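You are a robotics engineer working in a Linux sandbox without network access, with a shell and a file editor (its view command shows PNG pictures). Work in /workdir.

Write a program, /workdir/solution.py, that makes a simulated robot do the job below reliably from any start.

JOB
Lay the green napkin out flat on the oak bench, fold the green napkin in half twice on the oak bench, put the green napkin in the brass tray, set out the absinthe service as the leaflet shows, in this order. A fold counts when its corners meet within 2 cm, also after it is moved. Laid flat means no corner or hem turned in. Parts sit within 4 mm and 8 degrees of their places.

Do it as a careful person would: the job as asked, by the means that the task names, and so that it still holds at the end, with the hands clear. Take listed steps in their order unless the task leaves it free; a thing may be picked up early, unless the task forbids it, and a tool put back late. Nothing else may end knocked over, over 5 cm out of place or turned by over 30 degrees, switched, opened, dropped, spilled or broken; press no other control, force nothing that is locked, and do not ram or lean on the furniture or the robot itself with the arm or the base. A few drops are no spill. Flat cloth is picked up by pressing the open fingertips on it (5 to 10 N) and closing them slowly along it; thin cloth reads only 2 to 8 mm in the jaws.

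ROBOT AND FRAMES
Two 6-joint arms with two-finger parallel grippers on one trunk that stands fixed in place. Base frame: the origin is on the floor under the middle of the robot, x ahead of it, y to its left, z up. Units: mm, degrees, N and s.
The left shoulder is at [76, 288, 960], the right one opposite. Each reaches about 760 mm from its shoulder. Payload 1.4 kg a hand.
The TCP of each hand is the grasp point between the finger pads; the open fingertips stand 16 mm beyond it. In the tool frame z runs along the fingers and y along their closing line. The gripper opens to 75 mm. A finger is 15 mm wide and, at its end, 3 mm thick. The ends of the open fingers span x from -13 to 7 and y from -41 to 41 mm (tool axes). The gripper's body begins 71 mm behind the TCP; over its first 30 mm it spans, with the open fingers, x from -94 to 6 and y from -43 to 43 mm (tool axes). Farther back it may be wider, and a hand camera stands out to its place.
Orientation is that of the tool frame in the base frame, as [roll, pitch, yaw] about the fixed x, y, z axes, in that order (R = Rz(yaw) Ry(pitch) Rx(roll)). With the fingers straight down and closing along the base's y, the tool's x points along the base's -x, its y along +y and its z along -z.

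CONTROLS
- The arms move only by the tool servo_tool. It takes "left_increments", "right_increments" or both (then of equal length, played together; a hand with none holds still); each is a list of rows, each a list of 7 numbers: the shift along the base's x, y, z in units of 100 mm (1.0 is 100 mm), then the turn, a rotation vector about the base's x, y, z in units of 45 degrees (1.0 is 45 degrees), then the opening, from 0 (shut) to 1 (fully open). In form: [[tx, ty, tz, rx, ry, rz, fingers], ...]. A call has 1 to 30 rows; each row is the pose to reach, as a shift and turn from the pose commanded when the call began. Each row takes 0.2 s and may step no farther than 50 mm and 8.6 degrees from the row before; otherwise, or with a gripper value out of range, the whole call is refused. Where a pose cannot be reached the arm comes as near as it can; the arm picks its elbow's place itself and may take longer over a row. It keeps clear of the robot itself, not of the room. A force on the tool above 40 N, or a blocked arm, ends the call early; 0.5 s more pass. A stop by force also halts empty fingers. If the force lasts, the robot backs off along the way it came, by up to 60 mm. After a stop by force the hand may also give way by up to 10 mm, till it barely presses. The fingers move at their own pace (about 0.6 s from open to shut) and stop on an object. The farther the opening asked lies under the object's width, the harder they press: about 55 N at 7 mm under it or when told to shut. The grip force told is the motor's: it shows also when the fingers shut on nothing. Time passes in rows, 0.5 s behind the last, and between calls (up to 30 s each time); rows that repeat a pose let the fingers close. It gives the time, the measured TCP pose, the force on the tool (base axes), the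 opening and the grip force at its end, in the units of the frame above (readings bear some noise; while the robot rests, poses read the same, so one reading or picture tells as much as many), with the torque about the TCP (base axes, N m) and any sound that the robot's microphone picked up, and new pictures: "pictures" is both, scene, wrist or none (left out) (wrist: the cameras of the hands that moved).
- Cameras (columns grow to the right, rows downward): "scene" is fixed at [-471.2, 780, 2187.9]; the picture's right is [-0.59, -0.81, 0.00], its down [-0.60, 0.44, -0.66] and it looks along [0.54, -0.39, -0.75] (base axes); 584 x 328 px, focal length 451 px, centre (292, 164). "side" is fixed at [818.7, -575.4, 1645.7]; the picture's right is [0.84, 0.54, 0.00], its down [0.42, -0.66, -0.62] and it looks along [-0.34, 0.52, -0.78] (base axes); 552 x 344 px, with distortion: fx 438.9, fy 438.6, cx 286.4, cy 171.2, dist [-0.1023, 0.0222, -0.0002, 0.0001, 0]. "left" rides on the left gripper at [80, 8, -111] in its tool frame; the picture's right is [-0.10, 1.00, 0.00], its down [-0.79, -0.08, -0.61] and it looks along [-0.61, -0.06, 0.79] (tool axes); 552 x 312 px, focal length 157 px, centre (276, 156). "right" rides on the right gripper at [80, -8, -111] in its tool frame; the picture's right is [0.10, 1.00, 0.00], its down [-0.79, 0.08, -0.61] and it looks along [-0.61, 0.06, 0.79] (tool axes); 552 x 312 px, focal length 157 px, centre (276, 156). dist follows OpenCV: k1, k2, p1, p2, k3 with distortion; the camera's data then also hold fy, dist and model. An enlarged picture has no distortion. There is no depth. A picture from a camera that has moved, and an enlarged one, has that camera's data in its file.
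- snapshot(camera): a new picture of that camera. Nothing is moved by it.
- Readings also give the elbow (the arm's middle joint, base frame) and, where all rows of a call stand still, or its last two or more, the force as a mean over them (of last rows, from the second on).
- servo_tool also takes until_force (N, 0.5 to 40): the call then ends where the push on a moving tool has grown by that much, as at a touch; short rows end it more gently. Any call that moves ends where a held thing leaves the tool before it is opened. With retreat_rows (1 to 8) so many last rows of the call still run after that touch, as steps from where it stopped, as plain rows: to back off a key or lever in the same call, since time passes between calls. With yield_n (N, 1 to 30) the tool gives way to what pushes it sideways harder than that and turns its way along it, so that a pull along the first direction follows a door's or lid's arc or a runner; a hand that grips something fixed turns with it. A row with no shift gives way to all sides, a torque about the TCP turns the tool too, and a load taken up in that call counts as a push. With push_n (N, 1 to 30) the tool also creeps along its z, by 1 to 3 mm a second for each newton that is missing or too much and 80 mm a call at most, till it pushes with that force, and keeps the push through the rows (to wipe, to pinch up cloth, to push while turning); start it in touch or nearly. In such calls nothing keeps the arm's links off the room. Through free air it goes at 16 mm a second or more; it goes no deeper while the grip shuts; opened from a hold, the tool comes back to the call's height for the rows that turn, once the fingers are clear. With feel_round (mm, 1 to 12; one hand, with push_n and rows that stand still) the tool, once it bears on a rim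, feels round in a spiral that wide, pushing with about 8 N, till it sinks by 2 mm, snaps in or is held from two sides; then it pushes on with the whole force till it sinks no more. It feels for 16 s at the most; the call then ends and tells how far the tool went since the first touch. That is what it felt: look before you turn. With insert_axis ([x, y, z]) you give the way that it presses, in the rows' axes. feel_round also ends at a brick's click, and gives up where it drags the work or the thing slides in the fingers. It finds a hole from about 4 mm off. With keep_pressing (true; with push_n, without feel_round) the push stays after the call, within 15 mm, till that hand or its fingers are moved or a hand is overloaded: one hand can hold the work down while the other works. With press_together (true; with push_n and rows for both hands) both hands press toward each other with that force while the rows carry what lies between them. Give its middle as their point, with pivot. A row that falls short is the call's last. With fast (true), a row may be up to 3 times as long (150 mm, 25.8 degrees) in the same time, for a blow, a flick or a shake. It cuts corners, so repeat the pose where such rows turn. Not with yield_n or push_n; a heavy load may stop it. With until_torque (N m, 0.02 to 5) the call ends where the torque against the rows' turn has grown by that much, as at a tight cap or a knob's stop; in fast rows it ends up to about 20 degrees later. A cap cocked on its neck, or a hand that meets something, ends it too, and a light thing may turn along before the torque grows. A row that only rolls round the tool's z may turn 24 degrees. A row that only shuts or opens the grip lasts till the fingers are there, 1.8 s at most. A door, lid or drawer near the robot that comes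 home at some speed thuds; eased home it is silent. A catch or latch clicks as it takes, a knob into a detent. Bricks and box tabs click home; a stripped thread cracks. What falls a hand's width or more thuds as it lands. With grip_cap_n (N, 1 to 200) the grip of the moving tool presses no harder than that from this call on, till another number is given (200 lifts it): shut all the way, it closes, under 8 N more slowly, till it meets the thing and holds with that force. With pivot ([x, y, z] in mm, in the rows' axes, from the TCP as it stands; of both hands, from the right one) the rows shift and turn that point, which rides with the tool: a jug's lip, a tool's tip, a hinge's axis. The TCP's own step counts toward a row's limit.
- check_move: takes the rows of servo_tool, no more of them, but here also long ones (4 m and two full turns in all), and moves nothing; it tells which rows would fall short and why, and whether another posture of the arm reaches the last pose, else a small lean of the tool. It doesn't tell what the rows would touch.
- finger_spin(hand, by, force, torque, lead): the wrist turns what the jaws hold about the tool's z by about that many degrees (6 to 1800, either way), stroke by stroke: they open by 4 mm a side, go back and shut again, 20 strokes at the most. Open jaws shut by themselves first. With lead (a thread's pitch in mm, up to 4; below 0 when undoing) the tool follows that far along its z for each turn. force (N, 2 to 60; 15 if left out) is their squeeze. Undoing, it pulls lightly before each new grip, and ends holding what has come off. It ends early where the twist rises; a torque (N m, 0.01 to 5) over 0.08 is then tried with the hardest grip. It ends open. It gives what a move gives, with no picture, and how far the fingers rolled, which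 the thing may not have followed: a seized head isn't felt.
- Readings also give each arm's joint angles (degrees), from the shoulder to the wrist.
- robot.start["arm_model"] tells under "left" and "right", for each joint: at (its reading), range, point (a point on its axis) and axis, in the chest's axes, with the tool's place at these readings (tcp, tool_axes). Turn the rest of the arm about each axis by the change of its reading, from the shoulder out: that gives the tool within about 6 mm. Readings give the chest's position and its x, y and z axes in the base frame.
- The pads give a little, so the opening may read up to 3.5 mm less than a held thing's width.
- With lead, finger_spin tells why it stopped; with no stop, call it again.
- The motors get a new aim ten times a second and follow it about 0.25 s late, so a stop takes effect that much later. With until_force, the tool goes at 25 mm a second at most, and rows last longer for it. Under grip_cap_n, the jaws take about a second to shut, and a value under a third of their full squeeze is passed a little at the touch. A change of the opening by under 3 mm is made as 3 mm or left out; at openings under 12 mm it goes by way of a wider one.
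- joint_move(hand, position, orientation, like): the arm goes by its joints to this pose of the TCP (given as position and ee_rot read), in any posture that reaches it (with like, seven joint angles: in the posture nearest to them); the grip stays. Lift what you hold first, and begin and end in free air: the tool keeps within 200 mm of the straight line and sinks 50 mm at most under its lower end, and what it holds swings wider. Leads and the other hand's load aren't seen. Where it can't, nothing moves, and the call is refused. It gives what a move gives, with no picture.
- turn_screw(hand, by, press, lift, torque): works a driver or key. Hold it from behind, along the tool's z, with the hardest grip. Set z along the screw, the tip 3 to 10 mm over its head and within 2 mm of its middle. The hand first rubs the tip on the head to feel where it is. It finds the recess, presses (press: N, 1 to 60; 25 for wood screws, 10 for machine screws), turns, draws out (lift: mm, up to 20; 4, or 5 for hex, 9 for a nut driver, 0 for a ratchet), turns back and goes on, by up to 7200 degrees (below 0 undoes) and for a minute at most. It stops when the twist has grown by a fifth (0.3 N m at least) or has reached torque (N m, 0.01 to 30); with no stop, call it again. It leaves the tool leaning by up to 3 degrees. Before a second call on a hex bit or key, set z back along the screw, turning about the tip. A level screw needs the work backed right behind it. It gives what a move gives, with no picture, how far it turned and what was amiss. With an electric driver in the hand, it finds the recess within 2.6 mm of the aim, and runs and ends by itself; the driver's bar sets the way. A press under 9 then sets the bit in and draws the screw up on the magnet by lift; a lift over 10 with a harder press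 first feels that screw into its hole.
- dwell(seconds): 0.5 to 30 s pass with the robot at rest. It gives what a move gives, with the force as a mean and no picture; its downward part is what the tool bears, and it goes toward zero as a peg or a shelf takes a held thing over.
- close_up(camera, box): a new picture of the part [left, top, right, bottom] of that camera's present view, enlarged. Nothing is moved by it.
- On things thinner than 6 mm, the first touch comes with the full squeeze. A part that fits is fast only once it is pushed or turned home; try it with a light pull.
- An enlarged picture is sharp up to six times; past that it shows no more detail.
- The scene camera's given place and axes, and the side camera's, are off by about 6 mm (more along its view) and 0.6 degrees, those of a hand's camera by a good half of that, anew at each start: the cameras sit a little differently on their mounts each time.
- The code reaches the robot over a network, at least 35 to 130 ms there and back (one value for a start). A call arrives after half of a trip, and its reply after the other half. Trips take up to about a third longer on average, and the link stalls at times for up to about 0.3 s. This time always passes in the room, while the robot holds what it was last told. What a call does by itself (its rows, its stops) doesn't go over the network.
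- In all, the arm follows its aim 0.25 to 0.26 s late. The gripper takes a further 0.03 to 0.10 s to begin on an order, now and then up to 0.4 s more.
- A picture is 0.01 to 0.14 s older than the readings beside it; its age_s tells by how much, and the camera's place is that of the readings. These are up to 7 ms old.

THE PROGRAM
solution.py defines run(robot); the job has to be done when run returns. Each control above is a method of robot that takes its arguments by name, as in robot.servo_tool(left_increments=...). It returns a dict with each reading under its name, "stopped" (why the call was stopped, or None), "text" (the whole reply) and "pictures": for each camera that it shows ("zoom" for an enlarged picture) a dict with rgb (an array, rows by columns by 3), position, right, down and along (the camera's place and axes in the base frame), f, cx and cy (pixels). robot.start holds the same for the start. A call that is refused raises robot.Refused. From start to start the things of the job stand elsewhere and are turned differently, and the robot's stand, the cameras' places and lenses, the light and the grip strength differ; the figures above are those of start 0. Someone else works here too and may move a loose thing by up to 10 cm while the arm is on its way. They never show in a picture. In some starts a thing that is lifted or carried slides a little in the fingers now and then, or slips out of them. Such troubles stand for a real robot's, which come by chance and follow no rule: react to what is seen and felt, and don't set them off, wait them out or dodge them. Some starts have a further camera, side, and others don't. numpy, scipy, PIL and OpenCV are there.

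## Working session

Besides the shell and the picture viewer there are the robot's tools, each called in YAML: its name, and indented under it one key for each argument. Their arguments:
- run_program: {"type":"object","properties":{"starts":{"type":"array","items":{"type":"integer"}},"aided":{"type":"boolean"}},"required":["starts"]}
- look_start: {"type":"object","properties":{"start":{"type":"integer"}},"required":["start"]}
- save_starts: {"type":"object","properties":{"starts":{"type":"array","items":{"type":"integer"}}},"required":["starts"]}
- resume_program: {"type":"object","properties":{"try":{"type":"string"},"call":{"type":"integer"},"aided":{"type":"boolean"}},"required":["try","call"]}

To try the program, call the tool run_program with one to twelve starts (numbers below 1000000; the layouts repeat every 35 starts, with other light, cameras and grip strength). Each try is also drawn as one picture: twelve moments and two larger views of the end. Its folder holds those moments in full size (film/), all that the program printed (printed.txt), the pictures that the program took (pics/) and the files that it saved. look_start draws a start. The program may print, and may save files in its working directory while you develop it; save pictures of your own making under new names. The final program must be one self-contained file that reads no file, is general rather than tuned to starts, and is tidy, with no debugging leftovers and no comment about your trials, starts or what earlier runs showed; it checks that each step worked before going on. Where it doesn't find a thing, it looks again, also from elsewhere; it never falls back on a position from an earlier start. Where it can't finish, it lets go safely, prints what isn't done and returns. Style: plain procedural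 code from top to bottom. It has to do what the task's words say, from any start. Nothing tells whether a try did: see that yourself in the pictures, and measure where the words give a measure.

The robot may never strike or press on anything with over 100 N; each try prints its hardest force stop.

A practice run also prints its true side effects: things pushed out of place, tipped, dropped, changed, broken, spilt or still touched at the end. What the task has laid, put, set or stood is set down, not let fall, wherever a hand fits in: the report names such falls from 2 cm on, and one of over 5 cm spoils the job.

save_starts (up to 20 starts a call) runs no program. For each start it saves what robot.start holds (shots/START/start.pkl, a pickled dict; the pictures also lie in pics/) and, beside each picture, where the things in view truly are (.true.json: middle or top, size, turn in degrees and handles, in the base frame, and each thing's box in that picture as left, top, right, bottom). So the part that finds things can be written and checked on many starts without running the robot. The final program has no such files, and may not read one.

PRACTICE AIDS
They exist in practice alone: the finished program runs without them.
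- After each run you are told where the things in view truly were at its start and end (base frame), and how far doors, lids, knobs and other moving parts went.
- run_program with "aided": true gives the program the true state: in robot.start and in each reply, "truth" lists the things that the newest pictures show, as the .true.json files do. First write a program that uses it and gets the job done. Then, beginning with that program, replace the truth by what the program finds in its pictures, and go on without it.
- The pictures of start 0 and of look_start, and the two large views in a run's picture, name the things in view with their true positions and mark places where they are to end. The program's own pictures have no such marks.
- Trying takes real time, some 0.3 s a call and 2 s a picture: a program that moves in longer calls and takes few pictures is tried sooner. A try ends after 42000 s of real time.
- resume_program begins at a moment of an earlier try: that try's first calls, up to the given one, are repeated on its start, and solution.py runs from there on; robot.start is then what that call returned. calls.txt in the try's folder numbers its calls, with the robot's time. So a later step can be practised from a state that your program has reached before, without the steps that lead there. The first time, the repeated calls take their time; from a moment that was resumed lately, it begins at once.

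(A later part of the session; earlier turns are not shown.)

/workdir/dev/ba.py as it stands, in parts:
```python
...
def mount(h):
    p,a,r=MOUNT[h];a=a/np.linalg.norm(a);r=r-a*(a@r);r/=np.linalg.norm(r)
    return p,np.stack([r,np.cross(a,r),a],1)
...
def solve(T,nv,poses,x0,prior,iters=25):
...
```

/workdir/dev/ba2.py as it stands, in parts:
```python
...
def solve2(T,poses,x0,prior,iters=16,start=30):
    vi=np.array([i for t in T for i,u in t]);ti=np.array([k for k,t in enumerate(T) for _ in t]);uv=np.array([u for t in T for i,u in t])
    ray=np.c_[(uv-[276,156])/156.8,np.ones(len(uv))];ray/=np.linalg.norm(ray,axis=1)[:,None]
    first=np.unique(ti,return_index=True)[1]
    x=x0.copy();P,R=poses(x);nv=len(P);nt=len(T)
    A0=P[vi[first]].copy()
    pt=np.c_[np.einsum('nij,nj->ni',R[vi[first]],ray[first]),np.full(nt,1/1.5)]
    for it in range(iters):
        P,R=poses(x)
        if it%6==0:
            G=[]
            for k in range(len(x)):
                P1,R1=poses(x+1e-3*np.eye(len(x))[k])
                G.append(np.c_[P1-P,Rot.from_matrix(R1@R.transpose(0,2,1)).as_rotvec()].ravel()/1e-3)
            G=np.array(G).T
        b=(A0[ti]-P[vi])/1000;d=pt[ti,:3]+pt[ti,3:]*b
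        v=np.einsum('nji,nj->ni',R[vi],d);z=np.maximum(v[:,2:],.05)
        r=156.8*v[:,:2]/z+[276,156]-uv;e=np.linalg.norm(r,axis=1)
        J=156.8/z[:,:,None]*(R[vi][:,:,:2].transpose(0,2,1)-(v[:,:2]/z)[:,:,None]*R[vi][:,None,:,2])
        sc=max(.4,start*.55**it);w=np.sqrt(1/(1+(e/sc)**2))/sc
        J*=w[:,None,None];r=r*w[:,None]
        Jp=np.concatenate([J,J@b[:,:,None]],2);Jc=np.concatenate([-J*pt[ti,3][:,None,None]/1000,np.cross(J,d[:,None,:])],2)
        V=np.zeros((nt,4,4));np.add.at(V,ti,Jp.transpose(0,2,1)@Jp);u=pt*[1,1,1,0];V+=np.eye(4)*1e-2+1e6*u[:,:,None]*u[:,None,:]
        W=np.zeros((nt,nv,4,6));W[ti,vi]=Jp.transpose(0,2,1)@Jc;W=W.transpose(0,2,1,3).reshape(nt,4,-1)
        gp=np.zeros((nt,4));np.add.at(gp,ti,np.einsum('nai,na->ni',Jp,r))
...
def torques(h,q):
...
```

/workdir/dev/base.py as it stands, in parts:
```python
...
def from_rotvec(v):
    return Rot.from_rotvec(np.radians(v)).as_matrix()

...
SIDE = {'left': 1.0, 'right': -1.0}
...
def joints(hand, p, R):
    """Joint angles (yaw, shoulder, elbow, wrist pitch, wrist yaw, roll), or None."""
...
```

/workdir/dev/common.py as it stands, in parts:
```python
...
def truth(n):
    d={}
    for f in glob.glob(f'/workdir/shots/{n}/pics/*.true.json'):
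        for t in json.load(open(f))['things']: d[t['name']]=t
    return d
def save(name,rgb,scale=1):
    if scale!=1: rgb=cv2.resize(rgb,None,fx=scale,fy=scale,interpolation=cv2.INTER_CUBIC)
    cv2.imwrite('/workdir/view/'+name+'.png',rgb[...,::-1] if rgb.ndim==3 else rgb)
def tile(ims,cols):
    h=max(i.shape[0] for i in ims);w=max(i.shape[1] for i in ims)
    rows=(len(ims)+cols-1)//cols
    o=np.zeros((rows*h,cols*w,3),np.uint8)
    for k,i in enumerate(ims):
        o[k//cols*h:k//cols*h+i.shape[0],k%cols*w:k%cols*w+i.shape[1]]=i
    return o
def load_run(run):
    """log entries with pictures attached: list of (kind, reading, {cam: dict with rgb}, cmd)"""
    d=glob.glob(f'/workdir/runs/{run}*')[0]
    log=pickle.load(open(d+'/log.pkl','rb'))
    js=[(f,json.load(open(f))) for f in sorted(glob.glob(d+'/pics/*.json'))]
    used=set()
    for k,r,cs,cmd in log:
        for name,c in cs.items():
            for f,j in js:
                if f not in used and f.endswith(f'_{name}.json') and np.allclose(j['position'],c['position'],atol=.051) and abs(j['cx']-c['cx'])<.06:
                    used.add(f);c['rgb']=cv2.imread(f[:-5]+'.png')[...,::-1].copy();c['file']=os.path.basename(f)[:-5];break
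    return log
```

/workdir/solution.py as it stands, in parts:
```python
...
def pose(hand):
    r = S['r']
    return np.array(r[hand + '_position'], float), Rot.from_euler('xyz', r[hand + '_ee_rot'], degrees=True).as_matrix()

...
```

```bash
cd /workdir/dev
cat > t2.py <<'E'
from ba2 import *
np.set_printoptions(precision=3,suppress=True,linewidth=150)
def fwd(hand,q):
    s=SIDE[hand];q=np.asarray(q,float)
    a,up,fore,wr=np.radians([-s*q[...,0],q[...,1],q[...,1]+q[...,2]-13.76,q[...,1]+q[...,2]+q[...,3]])
    r=20+264*np.sin(up)+252.2*np.sin(fore)+74*np.sin(wr);h=264*np.cos(up)+252.2*np.cos(fore)+74*np.cos(wr)
    R=(Rot.from_euler('ZYX',np.stack([a,wr,np.radians(-s*(q[...,4]-90))],-1))*Rot.from_rotvec(np.radians(-s*q[...,5:])*Z)).as_matrix()
    return np.stack([60+r*np.cos(a),300*s+r*np.sin(a),960.2+h],-1)+R@[44,0,166.3],R
mp,mR=mount('right')
for n in (0,1,2):
    log=pickle.load(open(f'../runs/007_start{n}/log.pkl','rb'))[1:]
    Q=np.array([joints('right',l[1]['right_position'],Rot.from_euler('xyz',l[1]['right_ee_rot'],degrees=True).as_matrix()) for l in log])
    D=np.clip(np.diff(Q,axis=0)/.3,-1,1);Q=Q[1:]
    T,_=pickle.load(open(f'tr{n}.pkl','rb'));nv=len(Q)
    TQ=np.array([torques('right',q) for q in Q])
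    def poses(x):
        P,R=fwd('right',Q+x[:6]+x[12:18]*TQ+x[18:24]*D+x[24:30]*np.tanh(TQ/.05)+x[30:].reshape(-1,6))
        return P+R@(mp+x[6:9]),R@from_rotvec(x[9:12])@mR
    sig=np.r_[[2]*6,[3]*3,[.3]*3,[.2,.2,.2,1,1,1],[.3]*6,[.3]*6,[.12]*(6*nv)]
    x,e,H,pts=solve2(T,poses,np.zeros(len(sig)),np.diag(1/sig**2))
    E=x[18:24]*D+x[24:30]*np.tanh(TQ/.05)+x[30:].reshape(-1,6)
    for j,bins in ((1,[-9,0,2,5,20]),(3,[-9,-.2,0,.2,.4,9]),(4,[-9,-.1,-.03,.03,.1,9])):
        o=f'{n} j{j} '
        for a,b in zip(bins,bins[1:]):
            m=(TQ[:,j]>a)&(TQ[:,j]<=b)
            o+=f' | {a}..{b}: '+' '.join(f'{E[m&(D[:,j]*s>0),j].mean():.2f}' if (m&(D[:,j]*s>0)).any() else '--' for s in (-1,1))
        print(o)
    z=pts[:,2];m=(abs(pts[:,0]-500)<350)&(abs(pts[:,1])<600)
    print(np.histogram(z[m],np.arange(715,770,3))[0])
E
time python3 t2.py
```

```text
0 j1  | -9..0: -0.09 -- | 0..2: 0.19 -- | 2..5: 0.15 0.11 | 5..20: 0.17 0.10
0 j3  | -9..-0.2: -0.15 -0.22 | -0.2..0: -0.03 -0.17 | 0..0.2: 0.19 0.04 | 0.2..0.4: 0.29 0.03 | 0.4..9: 0.18 -0.00
0 j4  | -9..-0.1: -0.05 -0.21 | -0.1..-0.03: 0.03 -0.28 | -0.03..0.03: 0.14 -0.07 | 0.03..0.1: 0.21 -0.07 | 0.1..9: 0.25 0.08
[ 2 16 16 32 50 96 69 62 53 33 42 21 35 35 24 26 22 24]
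1 j1  | -9..0: -0.10 -- | 0..2: 0.18 -- | 2..5: 0.15 0.10 | 5..20: 0.19 0.08
1 j3  | -9..-0.2: -- -0.17 | -0.2..0: 0.10 -0.13 | 0..0.2: 0.15 -0.03 | 0.2..0.4: 0.12 -0.03 | 0.4..9: 0.11 -0.01
1 j4  | -9..-0.1: -0.04 -0.15 | -0.1..-0.03: 0.10 -0.18 | -0.03..0.03: 0.14 -0.16 | 0.03..0.1: 0.16 -0.12 | 0.1..9: 0.17 0.04
[ 4 10 11 26 54 80 58 45 42 30 16 23 24 20 28 17 25 17]
2 j1  | -9..0: -0.04 -- | 0..2: 0.10 -- | 2..5: 0.10 0.04 | 5..20: 0.08 0.04
2 j3  | -9..-0.2: -- -0.19 | -0.2..0: 0.06 -0.14 | 0..0.2: 0.13 0.08 | 0.2..0.4: 0.21 0.08 | 0.4..9: 0.12 0.10
2 j4  | -9..-0.1: -0.03 -0.20 | -0.1..-0.03: 0.03 -0.21 | -0.03..0.03: 0.14 -0.13 | 0.03..0.1: 0.18 -0.04 | 0.1..9: 0.21 0.03
[  5  11   9  23  34  81 103 102  46  36  32  27  16  20  11  24   8   7]
real	0m2.736s
user	0m4.650s
sys	0m0.106s
```

```bash
cd /workdir; for d in runs/007* runs/008* runs/006*; do stat -c '%n %w %y' $d/solution.py $d/film.png $d/log.pkl $d/pics/000_left.png| cut -c1-110; done
```

```text
runs/007_start0/solution.py 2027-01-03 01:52:02.641029541 +0000 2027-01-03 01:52:02.646144403 +0000
runs/007_start0/film.png 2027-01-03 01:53:56.877033716 +0000 1970-01-01 00:00:00.000000000 +0000
runs/007_start0/log.pkl 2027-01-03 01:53:50.117033469 +0000 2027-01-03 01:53:50.121350157 +0000
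runs/007_start0/pics/000_left.png 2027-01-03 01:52:02.945255105 +0000 1970-01-01 00:00:00.000000000 +0000
runs/007_start1/solution.py 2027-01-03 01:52:01.829029511 +0000 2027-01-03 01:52:01.834291751 +0000
runs/007_start1/film.png 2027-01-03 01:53:55.385033661 +0000 1970-01-01 00:00:00.000000000 +0000
runs/007_start1/log.pkl 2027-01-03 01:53:48.433033407 +0000 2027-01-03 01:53:48.438900067 +0000
runs/007_start1/pics/000_left.png 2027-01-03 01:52:02.145425873 +0000 1970-01-01 00:00:00.000000000 +0000
runs/007_start2/solution.py 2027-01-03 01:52:03.869029586 +0000 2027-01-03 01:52:03.873791440 +0000
runs/007_start2/film.png 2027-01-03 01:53:58.441033773 +0000 1970-01-01 00:00:00.000000000 +0000
runs/007_start2/log.pkl 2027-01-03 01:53:51.765033529 +0000 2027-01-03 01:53:51.769401278 +0000
runs/007_start2/pics/000_left.png 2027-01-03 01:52:04.176603811 +0000 1970-01-01 00:00:00.000000000 +0000
runs/008_start41/solution.py 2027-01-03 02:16:43.793083676 +0000 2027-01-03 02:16:43.798642889 +0000
runs/008_start41/film.png 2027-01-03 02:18:26.593087433 +0000 1970-01-01 00:00:00.000000000 +0000
runs/008_start41/log.pkl 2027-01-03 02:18:19.931138459 +0000 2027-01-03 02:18:19.935569589 +0000
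runs/008_start41/pics/000_left.png 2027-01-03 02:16:44.101105821 +0000 1970-01-01 00:00:00.000000000 +0000
runs/008_start5/solution.py 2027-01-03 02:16:44.013083684 +0000 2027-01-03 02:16:44.017058306 +0000
runs/008_start5/film.png 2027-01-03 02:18:28.977087520 +0000 1970-01-01 00:00:00.000000000 +0000
runs/008_start5/log.pkl 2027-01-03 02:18:22.279061449 +0000 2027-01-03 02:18:22.283099689 +0000
runs/008_start5/pics/000_left.png 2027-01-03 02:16:44.318705318 +0000 1970-01-01 00:00:00.000000000 +0000
runs/006_start0/solution.py 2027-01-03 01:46:09.733016642 +0000 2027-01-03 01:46:09.738344678 +0000
runs/006_start0/film.png 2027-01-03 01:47:18.865019169 +0000 1970-01-01 00:00:00.000000000 +0000
runs/006_start0/log.pkl 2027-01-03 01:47:13.237018963 +0000 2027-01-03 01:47:13.243398742 +0000
runs/006_start0/pics/000_left.png 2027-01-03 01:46:10.080561897 +0000 1970-01-01 00:00:00.000000000 +0000
```

```bash
cd /workdir/dev; mkdir -p src; cat > src/00_head.py <<'E'
"""Spreads and folds the napkin, puts it in the tray and sets out the absinthe service.

Lengths are in mm, angles in degrees, places in the base frame.
"""
import cv2
import numpy as np
from scipy import ndimage
from scipy.optimize import least_squares
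from scipy.spatial.transform import Rotation

X, Y, Z = np.eye(3)
BENCH = 735.0
ARM = {}
JOB = {}


class Unfinished(Exception):
    """A step that could not be brought to its end."""


# ---------------------------------------------------------------- geometry

def unit(v):
    v = np.asarray(v, float)
    return v / np.maximum(np.linalg.norm(v, axis=-1, keepdims=True), 1e-12)


def length(v):
    return np.linalg.norm(v, axis=-1)


def turn(vector):
    """The rotation matrix of a rotation vector in degrees."""
    return Rotation.from_rotvec(np.radians(vector)).as_matrix()


def turn_of(matrix):
    return np.degrees(Rotation.from_matrix(matrix).as_rotvec())


def heading(v):
    return np.degrees(np.arctan2(v[1], v[0]))


def along(angle):
    angle = np.radians(angle)
    return np.stack([np.cos(angle), np.sin(angle), np.zeros_like(angle)], -1)


def wrap(angle, period=360):
    return (angle + period / 2) % period - period / 2


def at_height(point, z):
    return np.array([point[0], point[1], z], float)


def pointing(yaw=0.0, lean=0.0, lean_to=None):
    """Tool axes: fingers down and closing across `yaw`, their tips leant out towards `lean_to`."""
    axis = along((yaw if lean_to is None else lean_to) - 90)
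    return turn(axis * lean) @ turn(Z * yaw) @ np.diag([-1.0, 1.0, -1.0])


E
cat > src/10_arm.py <<'E'
# ---------------------------------------------------------------- arm model

SIDE = {"left": 1.0, "right": -1.0}
SHOULDER = {hand: np.array([60.0, 300.0 * side, 960.2]) for hand, side in SIDE.items()}
UPPER_ARM, FOREARM, FOREARM_BEND, WRIST = 264.0, 252.2, 13.76, 74.0
HAND = np.array([44.0, 0.0, 166.3])
RANGE = np.array([[-148, 173], [-88, 118], [22, 175], [-88, 88], [2, 178], [-118, 118]], float)
SAG = np.array([0, 0.03, 0.05, 0.3, 0.35, 0])
BACKLASH = np.array([0.16, 0.14, 0.0, 0.16, 0.16, 0.11])
DRAG = np.array([1.0, 0.5, 0.5, 0.25, 0.12, 0.12])
FULL_OPENING = 75.0


def link_angles(q):
    return np.radians([q[..., 1], q[..., 1] + q[..., 2] - FOREARM_BEND, q[..., 1] + q[..., 2] + q[..., 3]])


def forward(hand, q):
    """Place and axes of the tool for one set of joint angles, or for many."""
    side, q = SIDE[hand], np.asarray(q, float)
    yaw = np.radians(-side * q[..., 0])
    upper, fore, wrist = link_angles(q)
    out = 20 + UPPER_ARM * np.sin(upper) + FOREARM * np.sin(fore) + WRIST * np.sin(wrist)
    up = UPPER_ARM * np.cos(upper) + FOREARM * np.cos(fore) + WRIST * np.cos(wrist)
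    axes = Rotation.from_euler("ZYX", np.stack([yaw, wrist, np.radians(side * (90 - q[..., 4]))], -1)).as_matrix()
    axes = axes @ turn(-side * q[..., 5:] * Z)
    return SHOULDER[hand] + np.stack([out * np.cos(yaw), out * np.sin(yaw), up], -1) + axes @ HAND, axes


def joints(hand, place, axes):
    """The joint angles for a tool pose; out of reach, those of the stretched arm."""
    side = SIDE[hand]
    wrist = place - axes @ HAND - SHOULDER[hand]
    yaw = heading(wrist)
    x, _, z = (turn(Z * -yaw) @ axes).T
    pitch = np.arctan2(z[0], z[2]) % (2 * np.pi)
    out, up = length(wrist[:2]) - 20 - WRIST * np.sin(pitch), wrist[2] - WRIST * np.cos(pitch)
    bend = np.arccos(np.clip((out ** 2 + up ** 2 - UPPER_ARM ** 2 - FOREARM ** 2) / (2 * UPPER_ARM * FOREARM), -1, 1))
    shoulder = np.degrees(np.arctan2(out, up) - np.arctan2(FOREARM * np.sin(bend), UPPER_ARM + FOREARM * np.cos(bend)))
    elbow = np.degrees(bend) + FOREARM_BEND
    normal = np.array([np.cos(pitch), 0, -np.sin(pitch)])
    return np.array([-side * yaw, shoulder, elbow, np.degrees(pitch) - shoulder - elbow,
                     90 + side * np.degrees(np.arcsin(np.clip(z[1], -1, 1))),
                     side * np.degrees(np.arctan2(x @ np.cross(normal, z), x @ normal))])


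def leeway(hand, place, axes):
    """How many degrees the tightest joint has left at this pose; below 0 it is out of reach."""
    q = joints(hand, place, axes) - ARM[hand]["offset"]
    return min((q - RANGE[:, 0]).min(), (RANGE[:, 1] - q).min())


def weight_on_joints(hand, q):
    """The torques (N m) that the arm's own weight puts on its joints."""
    upper, fore, wrist = np.sin(link_angles(q))
    tilt = np.radians(q[4] - 90)
    on_wrist = wrist * (1.05 + 0.62 * np.cos(tilt)) + 0.07 * np.cos(link_angles(q)[2]) * np.cos(np.radians(q[5]))
    on_elbow = on_wrist + 5.44 * fore
    return np.array([0, on_elbow + 8.93 * upper, on_elbow, on_wrist, -0.62 * np.sin(tilt) * -np.cos(link_angles(q)[2]), 0])


def slack(hand, q, way):
    """How far the links stand from their motors by sag and backlash, after moving that way."""
    weight = weight_on_joints(hand, q)
    return SAG * weight + BACKLASH * np.tanh((weight - DRAG * way) / (0.6 * DRAG))


def friction(hand, q):
    """How far each motor trails its aim while it moves."""
    return np.array([0.32, 0.35 + 0.105 * abs(weight_on_joints(hand, q)[1]), 0.87, 0.9, 0.75, 0.8])


# ---------------------------------------------------------------- moving

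def read_pose(hand, reply):
    return np.array(reply[hand + "_position"]), Rotation.from_euler("xyz", reply[hand + "_ee_rot"], degrees=True).as_matrix()


def take_readings(reply):
    JOB["reply"] = reply
    for hand, arm in ARM.items():
        q = joints(hand, *read_pose(hand, reply))
        step = q - arm["motors"]
        arm["way"] = np.clip(arm["way"] + np.where(abs(step) > 0.06, step, 0) / 0.16, -1, 1)
        arm["motors"], arm["opening"] = q, reply[hand + "_opening"]
    return reply


def wake(robot):
    """Sets up what is known of the arms before they have moved."""
    JOB.clear()
    JOB["robot"] = robot
    for hand in SIDE:
        model, camera = robot.start["arm_model"][hand], robot.start["pictures"][hand]
        axes = turn(turn_of(np.array(model["tool_axes"]).T))
        place = np.array(model["tcp"]) + robot.start["chest position"]
        q = joints(hand, *read_pose(hand, robot.start))
        ARM[hand] = dict(motors=q, order=q, way=np.zeros(6), offset=np.zeros(6), aim=(place, axes),
                         grip=robot.start[hand + "_opening"], mount_error=np.zeros(6),
                         mount=(axes.T @ (camera["position"] - place), axes.T @ camera_axes(camera)))
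    take_readings(robot.start)


def true_joints(hand):
    arm = ARM[hand]
    return arm["motors"] + arm["offset"] + slack(hand, arm["motors"], arm["way"])


def tool(hand):
    """Where the tool truly is."""
    return forward(hand, true_joints(hand))


def send(orders, grips, **options):
    """Plays joint orders with their openings, for one hand or both. Returns the last reply."""
    robot, count = JOB["robot"], max(len(order) for order in orders.values())
    orders = {hand: np.array([ARM[hand]["order"], *order] + [order[-1]] * (count - len(order))) for hand, order in orders.items()}
    grips = {hand: np.array([ARM[hand]["grip"], *grip] + [grip[-1]] * (count - len(grip))) for hand, grip in grips.items()}
    parts = np.ones(count)
    limit = 2.9 if options.get("fast") else 0.96
    for hand, order in orders.items():
        places, axes = forward(hand, order)
        parts = np.max([parts, length(np.diff(places, axis=0)) / 50 / limit,
                        length(turn_of(axes[1:] @ axes[:-1].transpose(0, 2, 1))) / 8.6 / limit], axis=0)
    times = np.concatenate([k + np.arange(1, n + 1) / n for k, n in enumerate(np.ceil(parts).astype(int))])
    for first in range(0, len(times), 30):
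        rows = {}
        for hand, arm in ((hand, ARM[hand]) for hand in orders):
            table = np.c_[orders[hand], grips[hand]]
            table = np.stack([np.interp(times[first:first + 30], np.arange(count + 1), column) for column in table.T], 1)
            (place, axes), (places, all_axes) = forward(hand, arm["order"]), forward(hand, table[:, :6])
            rows[hand + "_increments"] = np.c_[(places - place) / 100, turn_of(all_axes @ axes.T) / 45,
                                               np.clip(table[:, 6] / FULL_OPENING, 0, 1)].tolist()
            arm["order"], arm["grip"] = table[-1, :6], table[-1, 6]
        reply = take_readings(robot.servo_tool(**rows, **options))
        if reply["stopped"] or "out of reach" in reply["text"]:
            for hand in orders:
                ARM[hand]["order"] = ARM[hand]["motors"]
                ARM[hand]["aim"] = tool(hand)
            reply["stopped"] = reply["stopped"] or "out of reach"
            break
    return reply


def orders_for(hand, path):
    """The motor orders that take the links along a path of true joint angles, leading the friction."""
    arm = ARM[hand]
    last, lead, way = true_joints(hand), arm["order"] - arm["motors"], arm["way"]
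    orders = []
    for q in path:
        moves = abs(q - last) > 0.07
        way = np.where(moves, np.sign(q - last), way)
        drag = friction(hand, q)
        lead = np.where(moves, way * drag, np.clip(lead, -drag, drag))
        last = np.where(moves, q, last)
        orders.append(np.clip(q - arm["offset"] - slack(hand, q, way) + lead, RANGE[:, 0] - [0, 0, 4, 0, 0, 0], RANGE[:, 1] - 1))
    return orders


def line(start, end, step, count=None):
    """Poses along a straight line, the start left out."""
    spin = turn_of(end[1] @ start[1].T)
    count = count or max(1, int(np.ceil(max(length(end[0] - start[0]) / step, length(spin) / min(7.0, step / 3)))))
    return [(start[0] + (end[0] - start[0]) * k, turn(spin * k) @ start[1]) for k in np.arange(1, count + 1) / count]


def follow(paths, grip=None, **options):
    """Takes each hand through its list of true tool poses, one a row."""
    orders, grips = {}, {}
    for hand, path in paths.items():
        orders[hand] = orders_for(hand, [joints(hand, *pose) for pose in path])
        grips[hand] = [ARM[hand]["grip"] if grip is None else grip] * len(path)
        ARM[hand]["aim"] = path[-1]
    return send(orders, grips, **options)


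def move(hand, *stops, step=35, grip=None, **options):
    """Straight lines through stops, each a place or a (place, axes) pair."""
    path = [ARM[hand]["aim"]]
    for stop in stops:
        path += line(path[-1], stop if isinstance(stop, tuple) else (np.asarray(stop, float), path[-1][1]), step)
    return follow({hand: path[1:]}, grip, **options)


def swing(goals, grip=None, floor=None):
    """Joint-wise ways through free air to a pose for each hand, the tool kept over `floor`."""
    paths = {}
    for hand, goal in goals.items():
        start, end = joints(hand, *ARM[hand]["aim"]), joints(hand, *goal)
        places, axes = forward(hand, np.linspace(start, end, 9))
        count = int(max(length(np.diff(places, axis=0)).max() / 42,
                        length(turn_of(axes[1:] @ axes[:-1].transpose(0, 2, 1))).max() / 7.6) * 8) + 1
        places, axes = forward(hand, np.linspace(start, end, count + 1)[1:])
        places[:, 2] = np.maximum(places[:, 2], min(ARM[hand]["aim"][0][2], goal[0][2]) if floor is None else floor)
        paths[hand] = list(zip(places, axes))
    return follow(paths, grip)


def settle(hand, within=0.7, tries=5):
    """Nudges the motors through their friction till the tool is at its aim. Returns the miss."""
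    arm = ARM[hand]
    goal = joints(hand, *arm["aim"])
    for _ in range(tries):
        place, axes = tool(hand)
        if length(place - arm["aim"][0]) < within and length(turn_of(axes @ arm["aim"][1].T)) < within:
            break
        q = true_joints(hand)
        places, all_axes = forward(hand, q + np.eye(6))
        effect = np.c_[places - place, 1.5 * turn_of(all_axes @ axes.T)].T
        lead, drag = arm["order"] - arm["motors"], friction(hand, q)
        cost = np.where((goal - q) * lead > 0, 0.5, 1.5) * drag * length(effect.T) * 0.25
        step = np.linalg.solve(effect.T @ effect + np.diag(cost ** 2), effect.T @ effect @ (goal - q))
        step = np.where(abs(step) * length(effect.T) > 0.2 * within, step, 0)
        way = np.sign(step)
        lead = np.where(step == 0, lead, way * np.maximum(lead * way, 0.8 * drag))
        step += slack(hand, q, arm["way"]) - slack(hand, q, np.where(step == 0, arm["way"], way))
        send({hand: [arm["motors"] + step + lead]}, {hand: [arm["grip"]]})
    return length(tool(hand)[0] - arm["aim"][0])


def set_fingers(hands, opening, rows=1, **options):
    """Opens or shuts the fingers over so many rows while the arms keep their orders."""
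    hands = [hands] if isinstance(hands, str) else hands
    return send({hand: [ARM[hand]["order"]] * rows for hand in hands},
                {hand: list(np.linspace(ARM[hand]["grip"], opening, rows + 1)[1:]) for hand in hands}, **options)


E
cat > src/20_cam.py <<'E'
# ---------------------------------------------------------------- cameras

def camera_axes(picture):
    return turn(turn_of(np.stack([picture["right"], picture["down"], picture["along"]], 1)))


def camera_pose(hand, q, offset, mount_error):
    """Place and axes of a hand's camera, from joint angles that lack only their offsets."""
    place, axes = forward(hand, q + offset)
    shift, spin = ARM[hand]["mount"]
    return place + axes @ (shift + mount_error[:3]), axes @ turn(mount_error[3:]) @ spin


def view_of(hand, picture):
    """A picture of a hand's camera with the true pose from which it was taken."""
    arm = ARM[hand]
    axes = camera_axes(picture) @ arm["mount"][1].T
    q = joints(hand, picture["position"] - axes @ arm["mount"][0], axes)
    q = q + slack(hand, q, arm["way"])
    place, axes = camera_pose(hand, q, arm["offset"], arm["mount_error"])
    return dict(hand=hand, q=q, place=place, axes=axes, rgb=picture["rgb"], f=picture["f"], opening=arm["opening"],
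                centre=np.array([picture["cx"], picture["cy"]]) - 0.5, tool=forward(hand, q + arm["offset"]))


def look(hand, points=None):
    """A picture from a hand, enlarged to just show these points if some are given."""
    robot = JOB["robot"]
    if points is None:
        return view_of(hand, robot.snapshot(camera=hand)["pictures"][hand])
    wide = robot.start["pictures"][hand]
    place, axes = camera_pose(hand, true_joints(hand), 0, ARM[hand]["mount_error"])
    pixels = project(dict(place=place, axes=axes, f=wide["f"], centre=np.array([wide["cx"], wide["cy"]])), points)
    size = np.array(wide["rgb"].shape[1::-1])
    half = np.clip(np.ptp(pixels, axis=0) / 2, size / 12, size / 2)
    middle = np.clip((pixels.min(0) + pixels.max(0)) / 2, half, size - half)
    return view_of(hand, robot.close_up(camera=hand, box=[*(middle - half).tolist(), *(middle + half).tolist()])["pictures"]["zoom"])


def project(view, points):
    local = (np.asarray(points, float) - view["place"]) @ view["axes"]
    return view["centre"] + view["f"] * local[..., :2] / np.maximum(local[..., 2:], 1.0)


def rays(view, pixels):
    flat = (np.asarray(pixels, float) - view["centre"]) / view["f"]
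    return unit(np.concatenate([flat, np.ones_like(flat[..., :1])], -1)) @ view["axes"].T


def on_level(view, pixels, z):
    """Where the rays of these pixels meet the level z."""
    ray = rays(view, pixels)
    return view["place"] + ray * (z - view["place"][2]) / np.minimum(ray[..., 2:], -1e-3)


def sample(image, pixels, outside=0):
    """The image's values at pixel places, of any shape."""
    flat = np.clip(pixels, -10, 4000).reshape(-1, 2).astype(np.float32)
    padded = np.concatenate([flat, np.zeros((-len(flat) % 512, 2), np.float32)]).reshape(-1, 512, 2)
    values = cv2.remap(image, padded, None, cv2.INTER_LINEAR, borderValue=(outside,) * 4)
    return values.reshape(-1, *image.shape[2:])[:len(flat)].reshape(*pixels.shape[:-1], *image.shape[2:])


def own_hand(view):
    """The mask of the pixels that the camera's own gripper covers."""
    place, axes = view["tool"]
    mask = np.zeros(view["rgb"].shape[:2], np.uint8)
    half = view["opening"] / 2
    solids = [[(x, y, z) for x in (-96, 8) for y in (-50, 50) for z in (-68, -112)],
              [(x, y, z) for x in (-80, -8) for y in (-36, 36) for z in (-100, -160)]]
    for side in (-1, 1):
        solids.append([(x, side * (half + y), z) for xs, ys, z in (((-16, 10), (-3, 6), 19), ((-90, 8), (-3, 30), -55), ((-90, 8), (-3, 30), -72))
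                       for x in xs for y in ys])
    for solid in solids:
        pixels = np.clip(project(view, place + np.array(solid, float) @ axes.T), -3000, 3000)
        cv2.fillConvexPoly(mask, cv2.convexHull(pixels.round().astype(np.int32)), 1)
    return mask > 0


# ---------------------------------------------------------------- calibration

CALIBRATION_POSES = [(10, 0, 100, 78, 90, 0), (-15, 15, 90, 60, 70, -55), (0, 45, 50, 72, 85, -80), (28, 40, 58, 76, 108, -10),
                     (35, 5, 108, 50, 112, 70), (12, -18, 125, 62, 95, 45), (-12, -10, 105, 82, 75, 15),
                     (8, 20, 95, 35, 100, 20), (22, 22, 75, 80, 82, 75)]


def features(view):
    grey = cv2.cvtColor(view["rgb"], cv2.COLOR_RGB2GRAY)
    grey = (255 * (grey / 255.0) ** 0.7).astype(np.uint8)
    points, marks = cv2.SIFT_create(nfeatures=1500, contrastThreshold=0.012, enable_precise_upscale=True).detectAndCompute(
        grey, (~own_hand(view)).astype(np.uint8))
    return np.array([point.pt for point in points]), np.sqrt(marks / marks.sum(1, keepdims=True))


def feature_tracks(views):
    """Features that several views share: the track, the view and the pixel of each sighting."""
    found = [features(view) for view in views]
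    first = np.cumsum([0] + [len(pixels) for pixels, _ in found])
    owner = np.repeat(np.arange(len(views)), np.diff(first))
    group = np.arange(first[-1])
    lens = np.array([[views[0]["f"], 0, views[0]["centre"][0]], [0, views[0]["f"], views[0]["centre"][1]], [0, 0, 1]])
    for i, j in zip(*np.triu_indices(len(views), 1)):
        likeness = found[i][1] @ found[j][1].T
        best = likeness.argmax(1)
        second, top = np.partition(likeness, -2, axis=1)[:, -2:].T
        a = np.nonzero((1 - top < 0.68 * (1 - second)) & (likeness.argmax(0)[best] == np.arange(len(best))))[0]
        if len(a) < 14:
            continue
        _, agree = cv2.findEssentialMat(found[i][0][a], found[j][0][best[a]], lens, cv2.RANSAC, 0.999, 0.8)
        if agree is None or agree.sum() < 12:
            continue
        for m in a[agree[:, 0] > 0]:
            one, other = group == group[first[i] + m], group == group[first[j] + best[m]]
            if not set(owner[one]) & set(owner[other]):
                group[other] = group[first[i] + m]
    shared = np.bincount(group)[group] >= 3
    return np.unique(group[shared], return_inverse=True)[1], owner[shared], np.concatenate([pixels for pixels, _ in found])[shared]


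def adjust_arms(views, track, seen_in, pixels):
    """Bundle adjustment of both arms' joint offsets and camera mounts. Returns the share of sightings that fit."""
    def poses(x):
        both = [camera_pose(hand, np.array([view["q"] for view in views]), x[12 * k:12 * k + 6], x[12 * k + 6:12 * k + 12])
                for k, hand in enumerate(SIDE)]
        which = np.array([list(SIDE).index(view["hand"]) for view in views]), np.arange(len(views))
        return np.array([pose[0] for pose in both])[which], np.array([pose[1] for pose in both])[which]

    def summed(values):
        total = np.zeros((track.max() + 1, *values.shape[1:]))
        np.add.at(total, track, values)
        return total

    prior = np.diag(np.tile([1.0] * 3 + [2.0] * 3 + [2.5] * 3 + [0.25] * 3, 2) ** -2.0)
    flat = (pixels - views[0]["centre"]) / views[0]["f"]
    x = np.zeros(24)
    places, axes = poses(x)
    first = np.unique(track, return_index=True)[1]
    anchor = places[seen_in[first]]
    points = np.c_[np.einsum("nij,nj->ni", axes[seen_in[first]], unit(np.c_[flat, np.ones(len(flat))])[first]), np.full(len(first), 0.7)]
    for stage in range(24):
        places, axes = poses(x)
        effect = np.stack([np.c_[p - places, np.radians(turn_of(a @ axes.transpose(0, 2, 1)))] / 0.01
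                           for p, a in map(poses, x + 0.01 * np.eye(24))], 2)
        base = (anchor[track] - places[seen_in]) / 1000
        ray = points[track, :3] + points[track, 3:] * base
        local = np.einsum("nji,nj->ni", axes[seen_in], ray)
        depth = np.maximum(local[:, 2:], 0.05)
        miss = views[0]["f"] * (local[:, :2] / depth - flat)
        noise = max(0.45, 30 * 0.7 ** stage)
        weight = 1 / np.hypot(noise, length(miss))[:, None]
        slope = axes[seen_in].transpose(0, 2, 1)
        slope = (views[0]["f"] * weight / depth)[:, :, None] * (slope[:, :2] - (local[:, :2] / depth)[:, :, None] * slope[:, 2:])
        by_point = np.concatenate([slope, slope @ base[:, :, None]], 2)
        by_arm = np.concatenate([slope * points[track, 3, None, None] / -1000, np.cross(slope, ray[:, None])], 2) @ effect[seen_in]
        by_arm = np.concatenate([by_arm, (miss * weight)[:, :, None]], 2)
        radial = points * [1e3, 1e3, 1e3, 0]
        own = summed(by_point.transpose(0, 2, 1) @ by_point) + 0.01 * np.eye(4) + radial[:, :, None] * radial[:, None]
        mixed = summed(by_point.transpose(0, 2, 1) @ by_arm)
        solved = np.linalg.solve(own, mixed)
        normal = np.einsum("nai,naj->ij", by_arm, by_arm) - np.einsum("nai,naj->ij", mixed, solved)
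        step = -np.linalg.solve(normal[:24, :24] + prior, normal[:24, 24] + prior @ x) * (stage > 1)
        x += step
        points -= solved @ np.r_[step, 1]
    for k, hand in enumerate(SIDE):
        ARM[hand]["offset"], ARM[hand]["mount_error"] = x[12 * k:12 * k + 6], x[12 * k + 6:12 * k + 12]
    return np.mean(length(miss) < 1.5)


def update_view(view):
    """Gives an earlier view the pose that the present calibration tells."""
    arm = ARM[view["hand"]]
    view["place"], view["axes"] = camera_pose(view["hand"], view["q"], arm["offset"], arm["mount_error"])
    view["tool"] = forward(view["hand"], view["q"] + arm["offset"])


def calibrate():
    """Looks round with both hands and finds how their true poses differ from the readings."""
    views = []
    for right, left in zip(CALIBRATION_POSES, np.roll(CALIBRATION_POSES, -3, axis=0)):
        swing({"right": forward("right", right), "left": forward("left", left)}, grip=FULL_OPENING)
        views += [look(hand) for hand in SIDE]
    fit = adjust_arms(views, *feature_tracks(views))
    for view in views:
        update_view(view)
    for hand in SIDE:
        ARM[hand]["aim"] = tool(hand)
    return views, fit


E
cat > devlog.py <<'E'
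import pickle, time
class Logged:
    """dev only: records every call"""
    def __init__(self, robot):
        self._r = robot; self.start = robot.start; self.Refused = robot.Refused; self.log = [('start', {}, {k: v for k, v in robot.start.items() if k != 'pictures'}, {c: {a: b for a, b in p.items() if a != 'rgb'} for c, p in robot.start['pictures'].items()})]
        self.truth = {t['name']: t for t in robot.start.get('truth', [])}
        self.n = 0
    def __getattr__(self, name):
        def call(**kw):
            r = getattr(self._r, name)(**kw)
            self.n += 1
            self.truth.update({t['name']: t for t in r.get('truth', [])})
            if r.get('stopped') or 'out of reach' in r.get('text', ''):
                print('!! call', self.n, r.get('stopped'), [x for x in r['text'].split('\n') if 'out of reach' in x])
            self.log.append((name, kw, {k: v for k, v in r.items() if k != 'pictures'}, {c: {a: b for a, b in p.items() if a != 'rgb'} for c, p in r.get('pictures', {}).items()}))
            return r
        return call
VIEWS = []
_view_of = view_of
def view_of(hand, picture):
    v = _view_of(hand, picture); v['n'] = JOB['robot'].n
    VIEWS.append({**{k: x for k, x in v.items() if k != 'rgb'}, 'raw': {a: b for a, b in picture.items() if a != 'rgb'}})
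    return v
STATES = {}
def mark(tag):
    import copy
    STATES[JOB['robot'].n] = (tag, copy.deepcopy(ARM), copy.deepcopy({k: v for k, v in JOB.items() if k not in ('robot', 'reply')}))
    print(f"== mark {tag} call {JOB['robot'].n} t={JOB['reply']['t']}")
def restore(robot, run, n):
    import glob
    d = pickle.load(open(glob.glob(f'/workdir/runs/{run}')[0] + '/log.pkl', 'rb'))
    tag, arm, job = d['states'][n]
    ARM.update(arm); JOB.update(job); JOB['robot'] = robot; JOB['reply'] = d['reply'][n] if n in d.get('reply', {}) else robot.start; robot.n = n
def dump():
    pickle.dump(dict(log=JOB['robot'].log, views=VIEWS, arm=ARM, states=STATES), open('log.pkl', 'wb'))
def show(hand, tag=''):
    p, R = tool(hand); a = ARM[hand]; r = JOB['reply']
    print(f"{tag} #{JOB['robot'].n} t={r['t']} {hand} p={p.round(1)} miss={(p - a['aim'][0]).round(1)} r={length(turn_of(R @ a['aim'][1].T)):.1f} F={r[hand + '_force']} open={r[hand + '_opening']} gf={r[hand + '_gripper_force']}")
def nap(tag='', cam='side'):
    JOB['robot'].snapshot(camera=cam); t = JOB['robot'].truth['green napkin']
    print(tag, f"#{JOB['robot'].n}", np.array(t['own_corners']).astype(int).tolist(), t['lies_open'], t['top_z'])
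    return np.array(t['own_corners'])
np.set_printoptions(precision=2, suppress=True, linewidth=160)
def run(robot):
    robot = Logged(robot); JOB['robot'] = robot
    try:
        main(robot)
    finally:
        dump()
E
cat > mk.sh <<'E'
#!/bin/bash
# dev build: src/*.py + devlog.py + main(robot) from stdin -> solution.py ; also lib.py for offline use
cd /workdir/dev; cat src/*.py > lib.py; cat lib.py devlog.py - > /workdir/solution.py; python3 -m py_compile /workdir/solution.py
E
cat src/*.py > lib.py; cat > t1.py <<'E'
from common import *
from lib import *
import ba2
np.set_printoptions(precision=2,suppress=True,linewidth=150)
class R: start=start(0)
wake(R)
for k,q in enumerate(CALIBRATION_POSES):
    q=np.array(q,float);p,A=forward('right',q);pl=forward('left',np.array(CALIBRATION_POSES[(k+3)%9],float))[0]
    print(p,A[:,2],pl,length(p-pl).round(),weight_on_joints('right',q)-ba2.torques('right',q),abs(joints('right',p,A)-q).max().round(4))
ims=[]
for h in SIDE:
    v=view_of(h,R.start['pictures'][h]);im=v['rgb'].copy();m=own_hand(v)
    im[m^ndimage.binary_erosion(m)]=(255,255,0);ims.append(im)
save('z',tile(ims,2),1.4)
E
python3 t1.py
```

```text
[ 292.48 -259.01  999.05] [ 0.03  0.01 -1.  ] [459.74 153.88 954.68] 448.0 [ 0.  0.  0.  0. -0.  0.] 0.0
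[ 431.93 -375.84  968.88] [ 0.32  0.27 -0.91] [359.46 119.57 945.27] 501.0 [ 0.   -0.   -0.   -0.    0.05 -0.  ] 0.0
[ 563.25 -328.67  946.36] [ 0.22  0.09 -0.97] [257.99 241.05 953.16] 646.0 [ 0.   -0.    0.    0.    0.07 -0.01] 0.0
[ 459.74 -153.88  954.68] [ 0.23 -0.23 -0.95] [ 260.11  287.29 1025.01] 489.0 [ 0.   -0.    0.    0.    0.01 -0.02] 0.0
[ 359.46 -119.57  945.27] [ 0.44 -0.15 -0.89] [499.7  252.4  930.27] 398.0 [ 0.   -0.   -0.   -0.01 -0.06  0.01] 0.0
[ 257.99 -241.05  953.16] [ 0.2  -0.05 -0.98] [ 378.76  100.86 1001.62] 366.0 [ 0.    0.    0.    0.   -0.05  0.01] 0.0
[ 260.11 -287.29 1025.01] [ 0.1   0.24 -0.96] [292.48 259.01 999.05] 548.0 [ 0.    0.    0.    0.   -0.02  0.02] 0.0
[ 499.7  -252.4   930.27] [ 0.51 -0.1  -0.85] [431.93 375.84 968.88] 633.0 [ 0.    0.    0.    0.   -0.02  0.  ] 0.0
[ 378.76 -100.86 1001.62] [-0.    0.15 -0.99] [563.25 328.67 946.36] 471.0 [ 0.    0.    0.    0.   -0.07  0.01] 0.0
```

View /workdir/view/z.png

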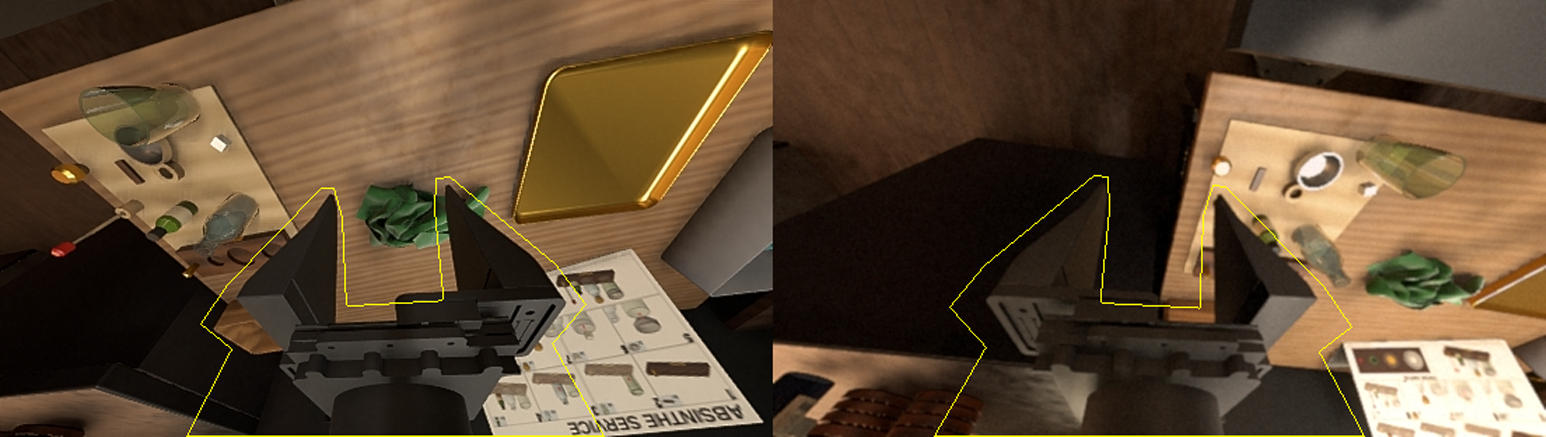

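```bash
cd /workdir/dev; sed -i 's/for z in (-68, -112)/for z in (-60, -112)/' src/20_cam.py
./mk.sh <<'E'
def main(robot):
    wake(robot)
    t0=time.process_time()
    views,fit=calibrate()
    print('fit',fit,'cpu',time.process_time()-t0)
    for h in SIDE: print(h,ARM[h]['offset'],ARM[h]['mount_error'])
    mark('calibrated')
    swing({'right':(np.array([280,-350,980.]),pointing(0,5)),'left':(np.array([330,100,900.]),pointing(-35,0))});show('left')
    for p in ([330,100,800],[335,104,790],[330,110,780],[330,110,770]):
        move('left',p);show('left');settle('left');show('left',' settled')
    set_fingers('left',30)
    for k in range(8):
        move('left',ARM['left']['aim'][0]-[0,0,4]);show('left')
    move('left',[330,110,850])
    c=nap()[1]
    R=pointing(-35,15)
    move('left',(at_height(c+[-2,14,0],850),R),at_height(c+[-2,14,0],775));settle('left',1.5);show('left');look('left')
    for k in range(9):
        move('left',ARM['left']['aim'][0]-[0,0,6]);show('left')
    look('left')
    set_fingers('left',0,8);show('left');look('left')
    move('left',[485,10,850]);show('left');look('left');nap()
    swing({'left':(np.array([450,50,1000.]),pointing(-35,30))});show('left');nap()
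    swing({'left':(np.array([430,70,1300.]),pointing(-35,80))});show('left');nap()
    mark('hung')
    robot.snapshot(camera='scene')
E
```

```text
(no output)
```

run_program:
  starts: [0]
  aided: true

```text
start 0: the program ran to its end; ended at 103 s after 90 calls; force stops 0; side effects: none; picture: runs/009_start0/film.png
truly, at the start (base frame, mm): green napkin middle [499.0, 104.0, 758.0], its own corners [[436.0, 115.0, 736.0], [488.0, -4.0, 736.0], [492.0, 109.0, 806.0], [510.0, 226.0, 736.0]], 18% lying open; oak bench top [587.0, 220.0, 735.0], turned -90.0 degrees; linen tray top [439.0, 413.0, 739.0], turned -93.0 degrees; walnut serving plank middle [515.0, -259.0, 766.0], turned -91.0 degrees; reservoir glass middle [247.0, -173.0, 789.0], turned 176.0 degrees; small carafe middle [411.0, -188.0, 800.0], turned -63.0 degrees; absinthe miniature middle [394.0, -285.0, 784.0], turned -148.0 degrees; dripper bowl middle [282.0, -248.0, 756.0], turned -173.0 degrees; absinthe sugar cube middle [304.0, -149.0, 752.0], turned -151.0 degrees; carafe stopper middle [294.0, -391.0, 759.0], turned 71.0 degrees; stirrer middle [369.0, -371.0, 803.0], turned -91.0 degrees; absinthe board middle [401.0, -258.0, 753.0], turned -91.0 degrees; brass tray middle [439.0, 413.0, 746.0], turned -93.0 degrees
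truly, at the end (base frame, mm): green napkin middle [502.0, 99.0, 753.0], its own corners [[430.0, 101.0, 736.0], [486.0, -15.0, 736.0], [542.0, 191.0, 744.0], [509.0, 226.0, 736.0]], 22% lying open; oak bench top [587.0, 220.0, 735.0], turned -90.0 degrees; linen tray top [439.0, 413.0, 739.0], turned -93.0 degrees; walnut serving plank middle [515.0, -259.0, 766.0], turned -91.0 degrees; reservoir glass middle [247.0, -173.0, 789.0], turned 176.0 degrees; small carafe middle [411.0, -188.0, 800.0], turned -63.0 degrees; absinthe miniature middle [394.0, -285.0, 784.0], turned -148.0 degrees; dripper bowl middle [282.0, -248.0, 756.0], turned -173.0 degrees; absinthe sugar cube middle [304.0, -149.0, 752.0], turned -151.0 degrees; carafe stopper middle [294.0, -391.0, 759.0], turned 71.0 degrees; stirrer middle [369.0, -371.0, 803.0], turned -91.0 degrees; absinthe board middle [401.0, -258.0, 753.0], turned -91.0 degrees
ss=[-1.6  0.4  0.1] r=0.5 F=[0.1, -0.4, 0.4] open=30.1 gf=0.1
 #56 t=75.1 left p=[328.8 110.5 757.3] miss=[-1.2  0.5 -0.7] r=0.4 F=[-0.2, 0.1, 0.6] open=30.1 gf=0.0
 #57 t=75.9 left p=[328.8 110.6 753.1] miss=[-1.2  0.6 -0.9] r=0.4 F=[0.3, -0.4, 4.3] open=30.1 gf=0.1
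 #58 t=76.6 left p=[328.9 110.7 752.9] miss=[-1.1  0.7  2.9] r=0.4 F=[0.5, -0.4, 2.9] open=30.1 gf=0.0
 #59 t=77.4 left p=[328.8 110.6 752.6] miss=[-1.2  0.6  6.6] r=0.4 F=[-0.6, -0.2, 6.2] open=30.1 gf=0.1
 #60 t=78.2 left p=[328.8 110.6 752.4] miss=[-1.2  0.6 10.4] r=0.4 F=[0.6, 0.2, 10.1] open=30.1 gf=0.0
 #61 t=78.9 left p=[328.8 110.7 752.1] miss=[-1.2  0.7 14.1] r=0.4 F=[0.1, 0.2, 11.7] open=30.1 gf=0.0
 #63 [[436, 115, 736], [488, -4, 736], [492, 109, 806], [510, 226, 736]] 0.18 806.0
 #69 t=86.7 left p=[488.1   8.8 776.9] miss=[ 2.1 -1.2  1.9] r=0.5 F=[2.6, -1.2, 0.0] open=30.1 gf=0.0
 #71 t=87.7 left p=[486.4  10.5 769.5] miss=[0.4 0.5 0.5] r=0.3 F=[0.5, -0.2, 1.2] open=30.1 gf=0.1
 #72 t=88.7 left p=[484.3  11.4 759.2] miss=[-1.7  1.4 -3.8] r=0.5 F=[0.6, -0.5, 1.2] open=30.1 gf=0.1
 #73 t=89.4 left p=[485.2  10.4 756.9] miss=[-0.8  0.4 -0.1] r=0.1 F=[0.0, 0.1, 2.3] open=30.1 gf=0.0
 #74 t=90.2 left p=[485.3  10.2 756. ] miss=[-0.7  0.2  5. ] r=0.0 F=[-0.3, 0.5, 2.9] open=30.1 gf=0.0
 #75 t=90.9 left p=[486.4   9.5 755.5] miss=[ 0.4 -0.5 10.5] r=0.3 F=[-1.0, -0.3, 6.2] open=30.1 gf=0.0
 #76 t=91.7 left p=[487.7   8.9 755.1] miss=[ 1.7 -1.1 16.1] r=0.6 F=[-0.8, 1.3, 7.0] open=30.1 gf=0.1
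 #77 t=92.5 left p=[487.6   8.7 754.5] miss=[ 1.6 -1.3 21.5] r=0.6 F=[-2.1, 2.0, 8.3] open=30.4 gf=0.3
 #78 t=93.2 left p=[487.8   8.4 753.8] miss=[ 1.8 -1.6 26.8] r=0.8 F=[-4.5, 1.7, 11.1] open=30.1 gf=0.1
 #79 t=94.0 left p=[491.4   6.2 753.3] miss=[ 5.4 -3.8 32.3] r=1.7 F=[-2.4, 0.8, 12.1] open=30.1 gf=0.1
 #81 t=96.8 left p=[501.8   5.1 753.4] miss=[15.8 -4.9 32.4] r=3.8 F=[-3.5, 2.7, 12.7] open=0.0 gf=42.4
 #83 t=98.4 left p=[493.1   5.7 855.7] miss=[ 8.1 -4.3  5.7] r=2.5 F=[0.7, -0.3, 0.5] open=0.0 gf=41.8
 #85 [[430, 101, 736], [486, -15, 736], [542, 191, 744], [509, 226, 736]] 0.22 795.0
 #86 t=100.2 left p=[ 451.6   50.  1005.3] miss=[ 1.6 -0.   5.3] r=0.3 F=[2.3, -1.3, 0.8] open=0.0 gf=42.3
 #87 [[430, 101, 736], [486, -15, 736], [542, 191, 744], [509, 226, 736]] 0.22 795.0
 #88 t=102.8 left p=[ 427.    72.4 1302.5] miss=[-3.   2.4  2.5] r=0.3 F=[-1.4, 0.8, -0.7] open=0.0 gf=42.4
 #89 [[430, 101, 736], [486, -15, 736], [542, 191, 744], [509, 226, 736]] 0.22 795.0
== mark hung call 89 t=102.8
```

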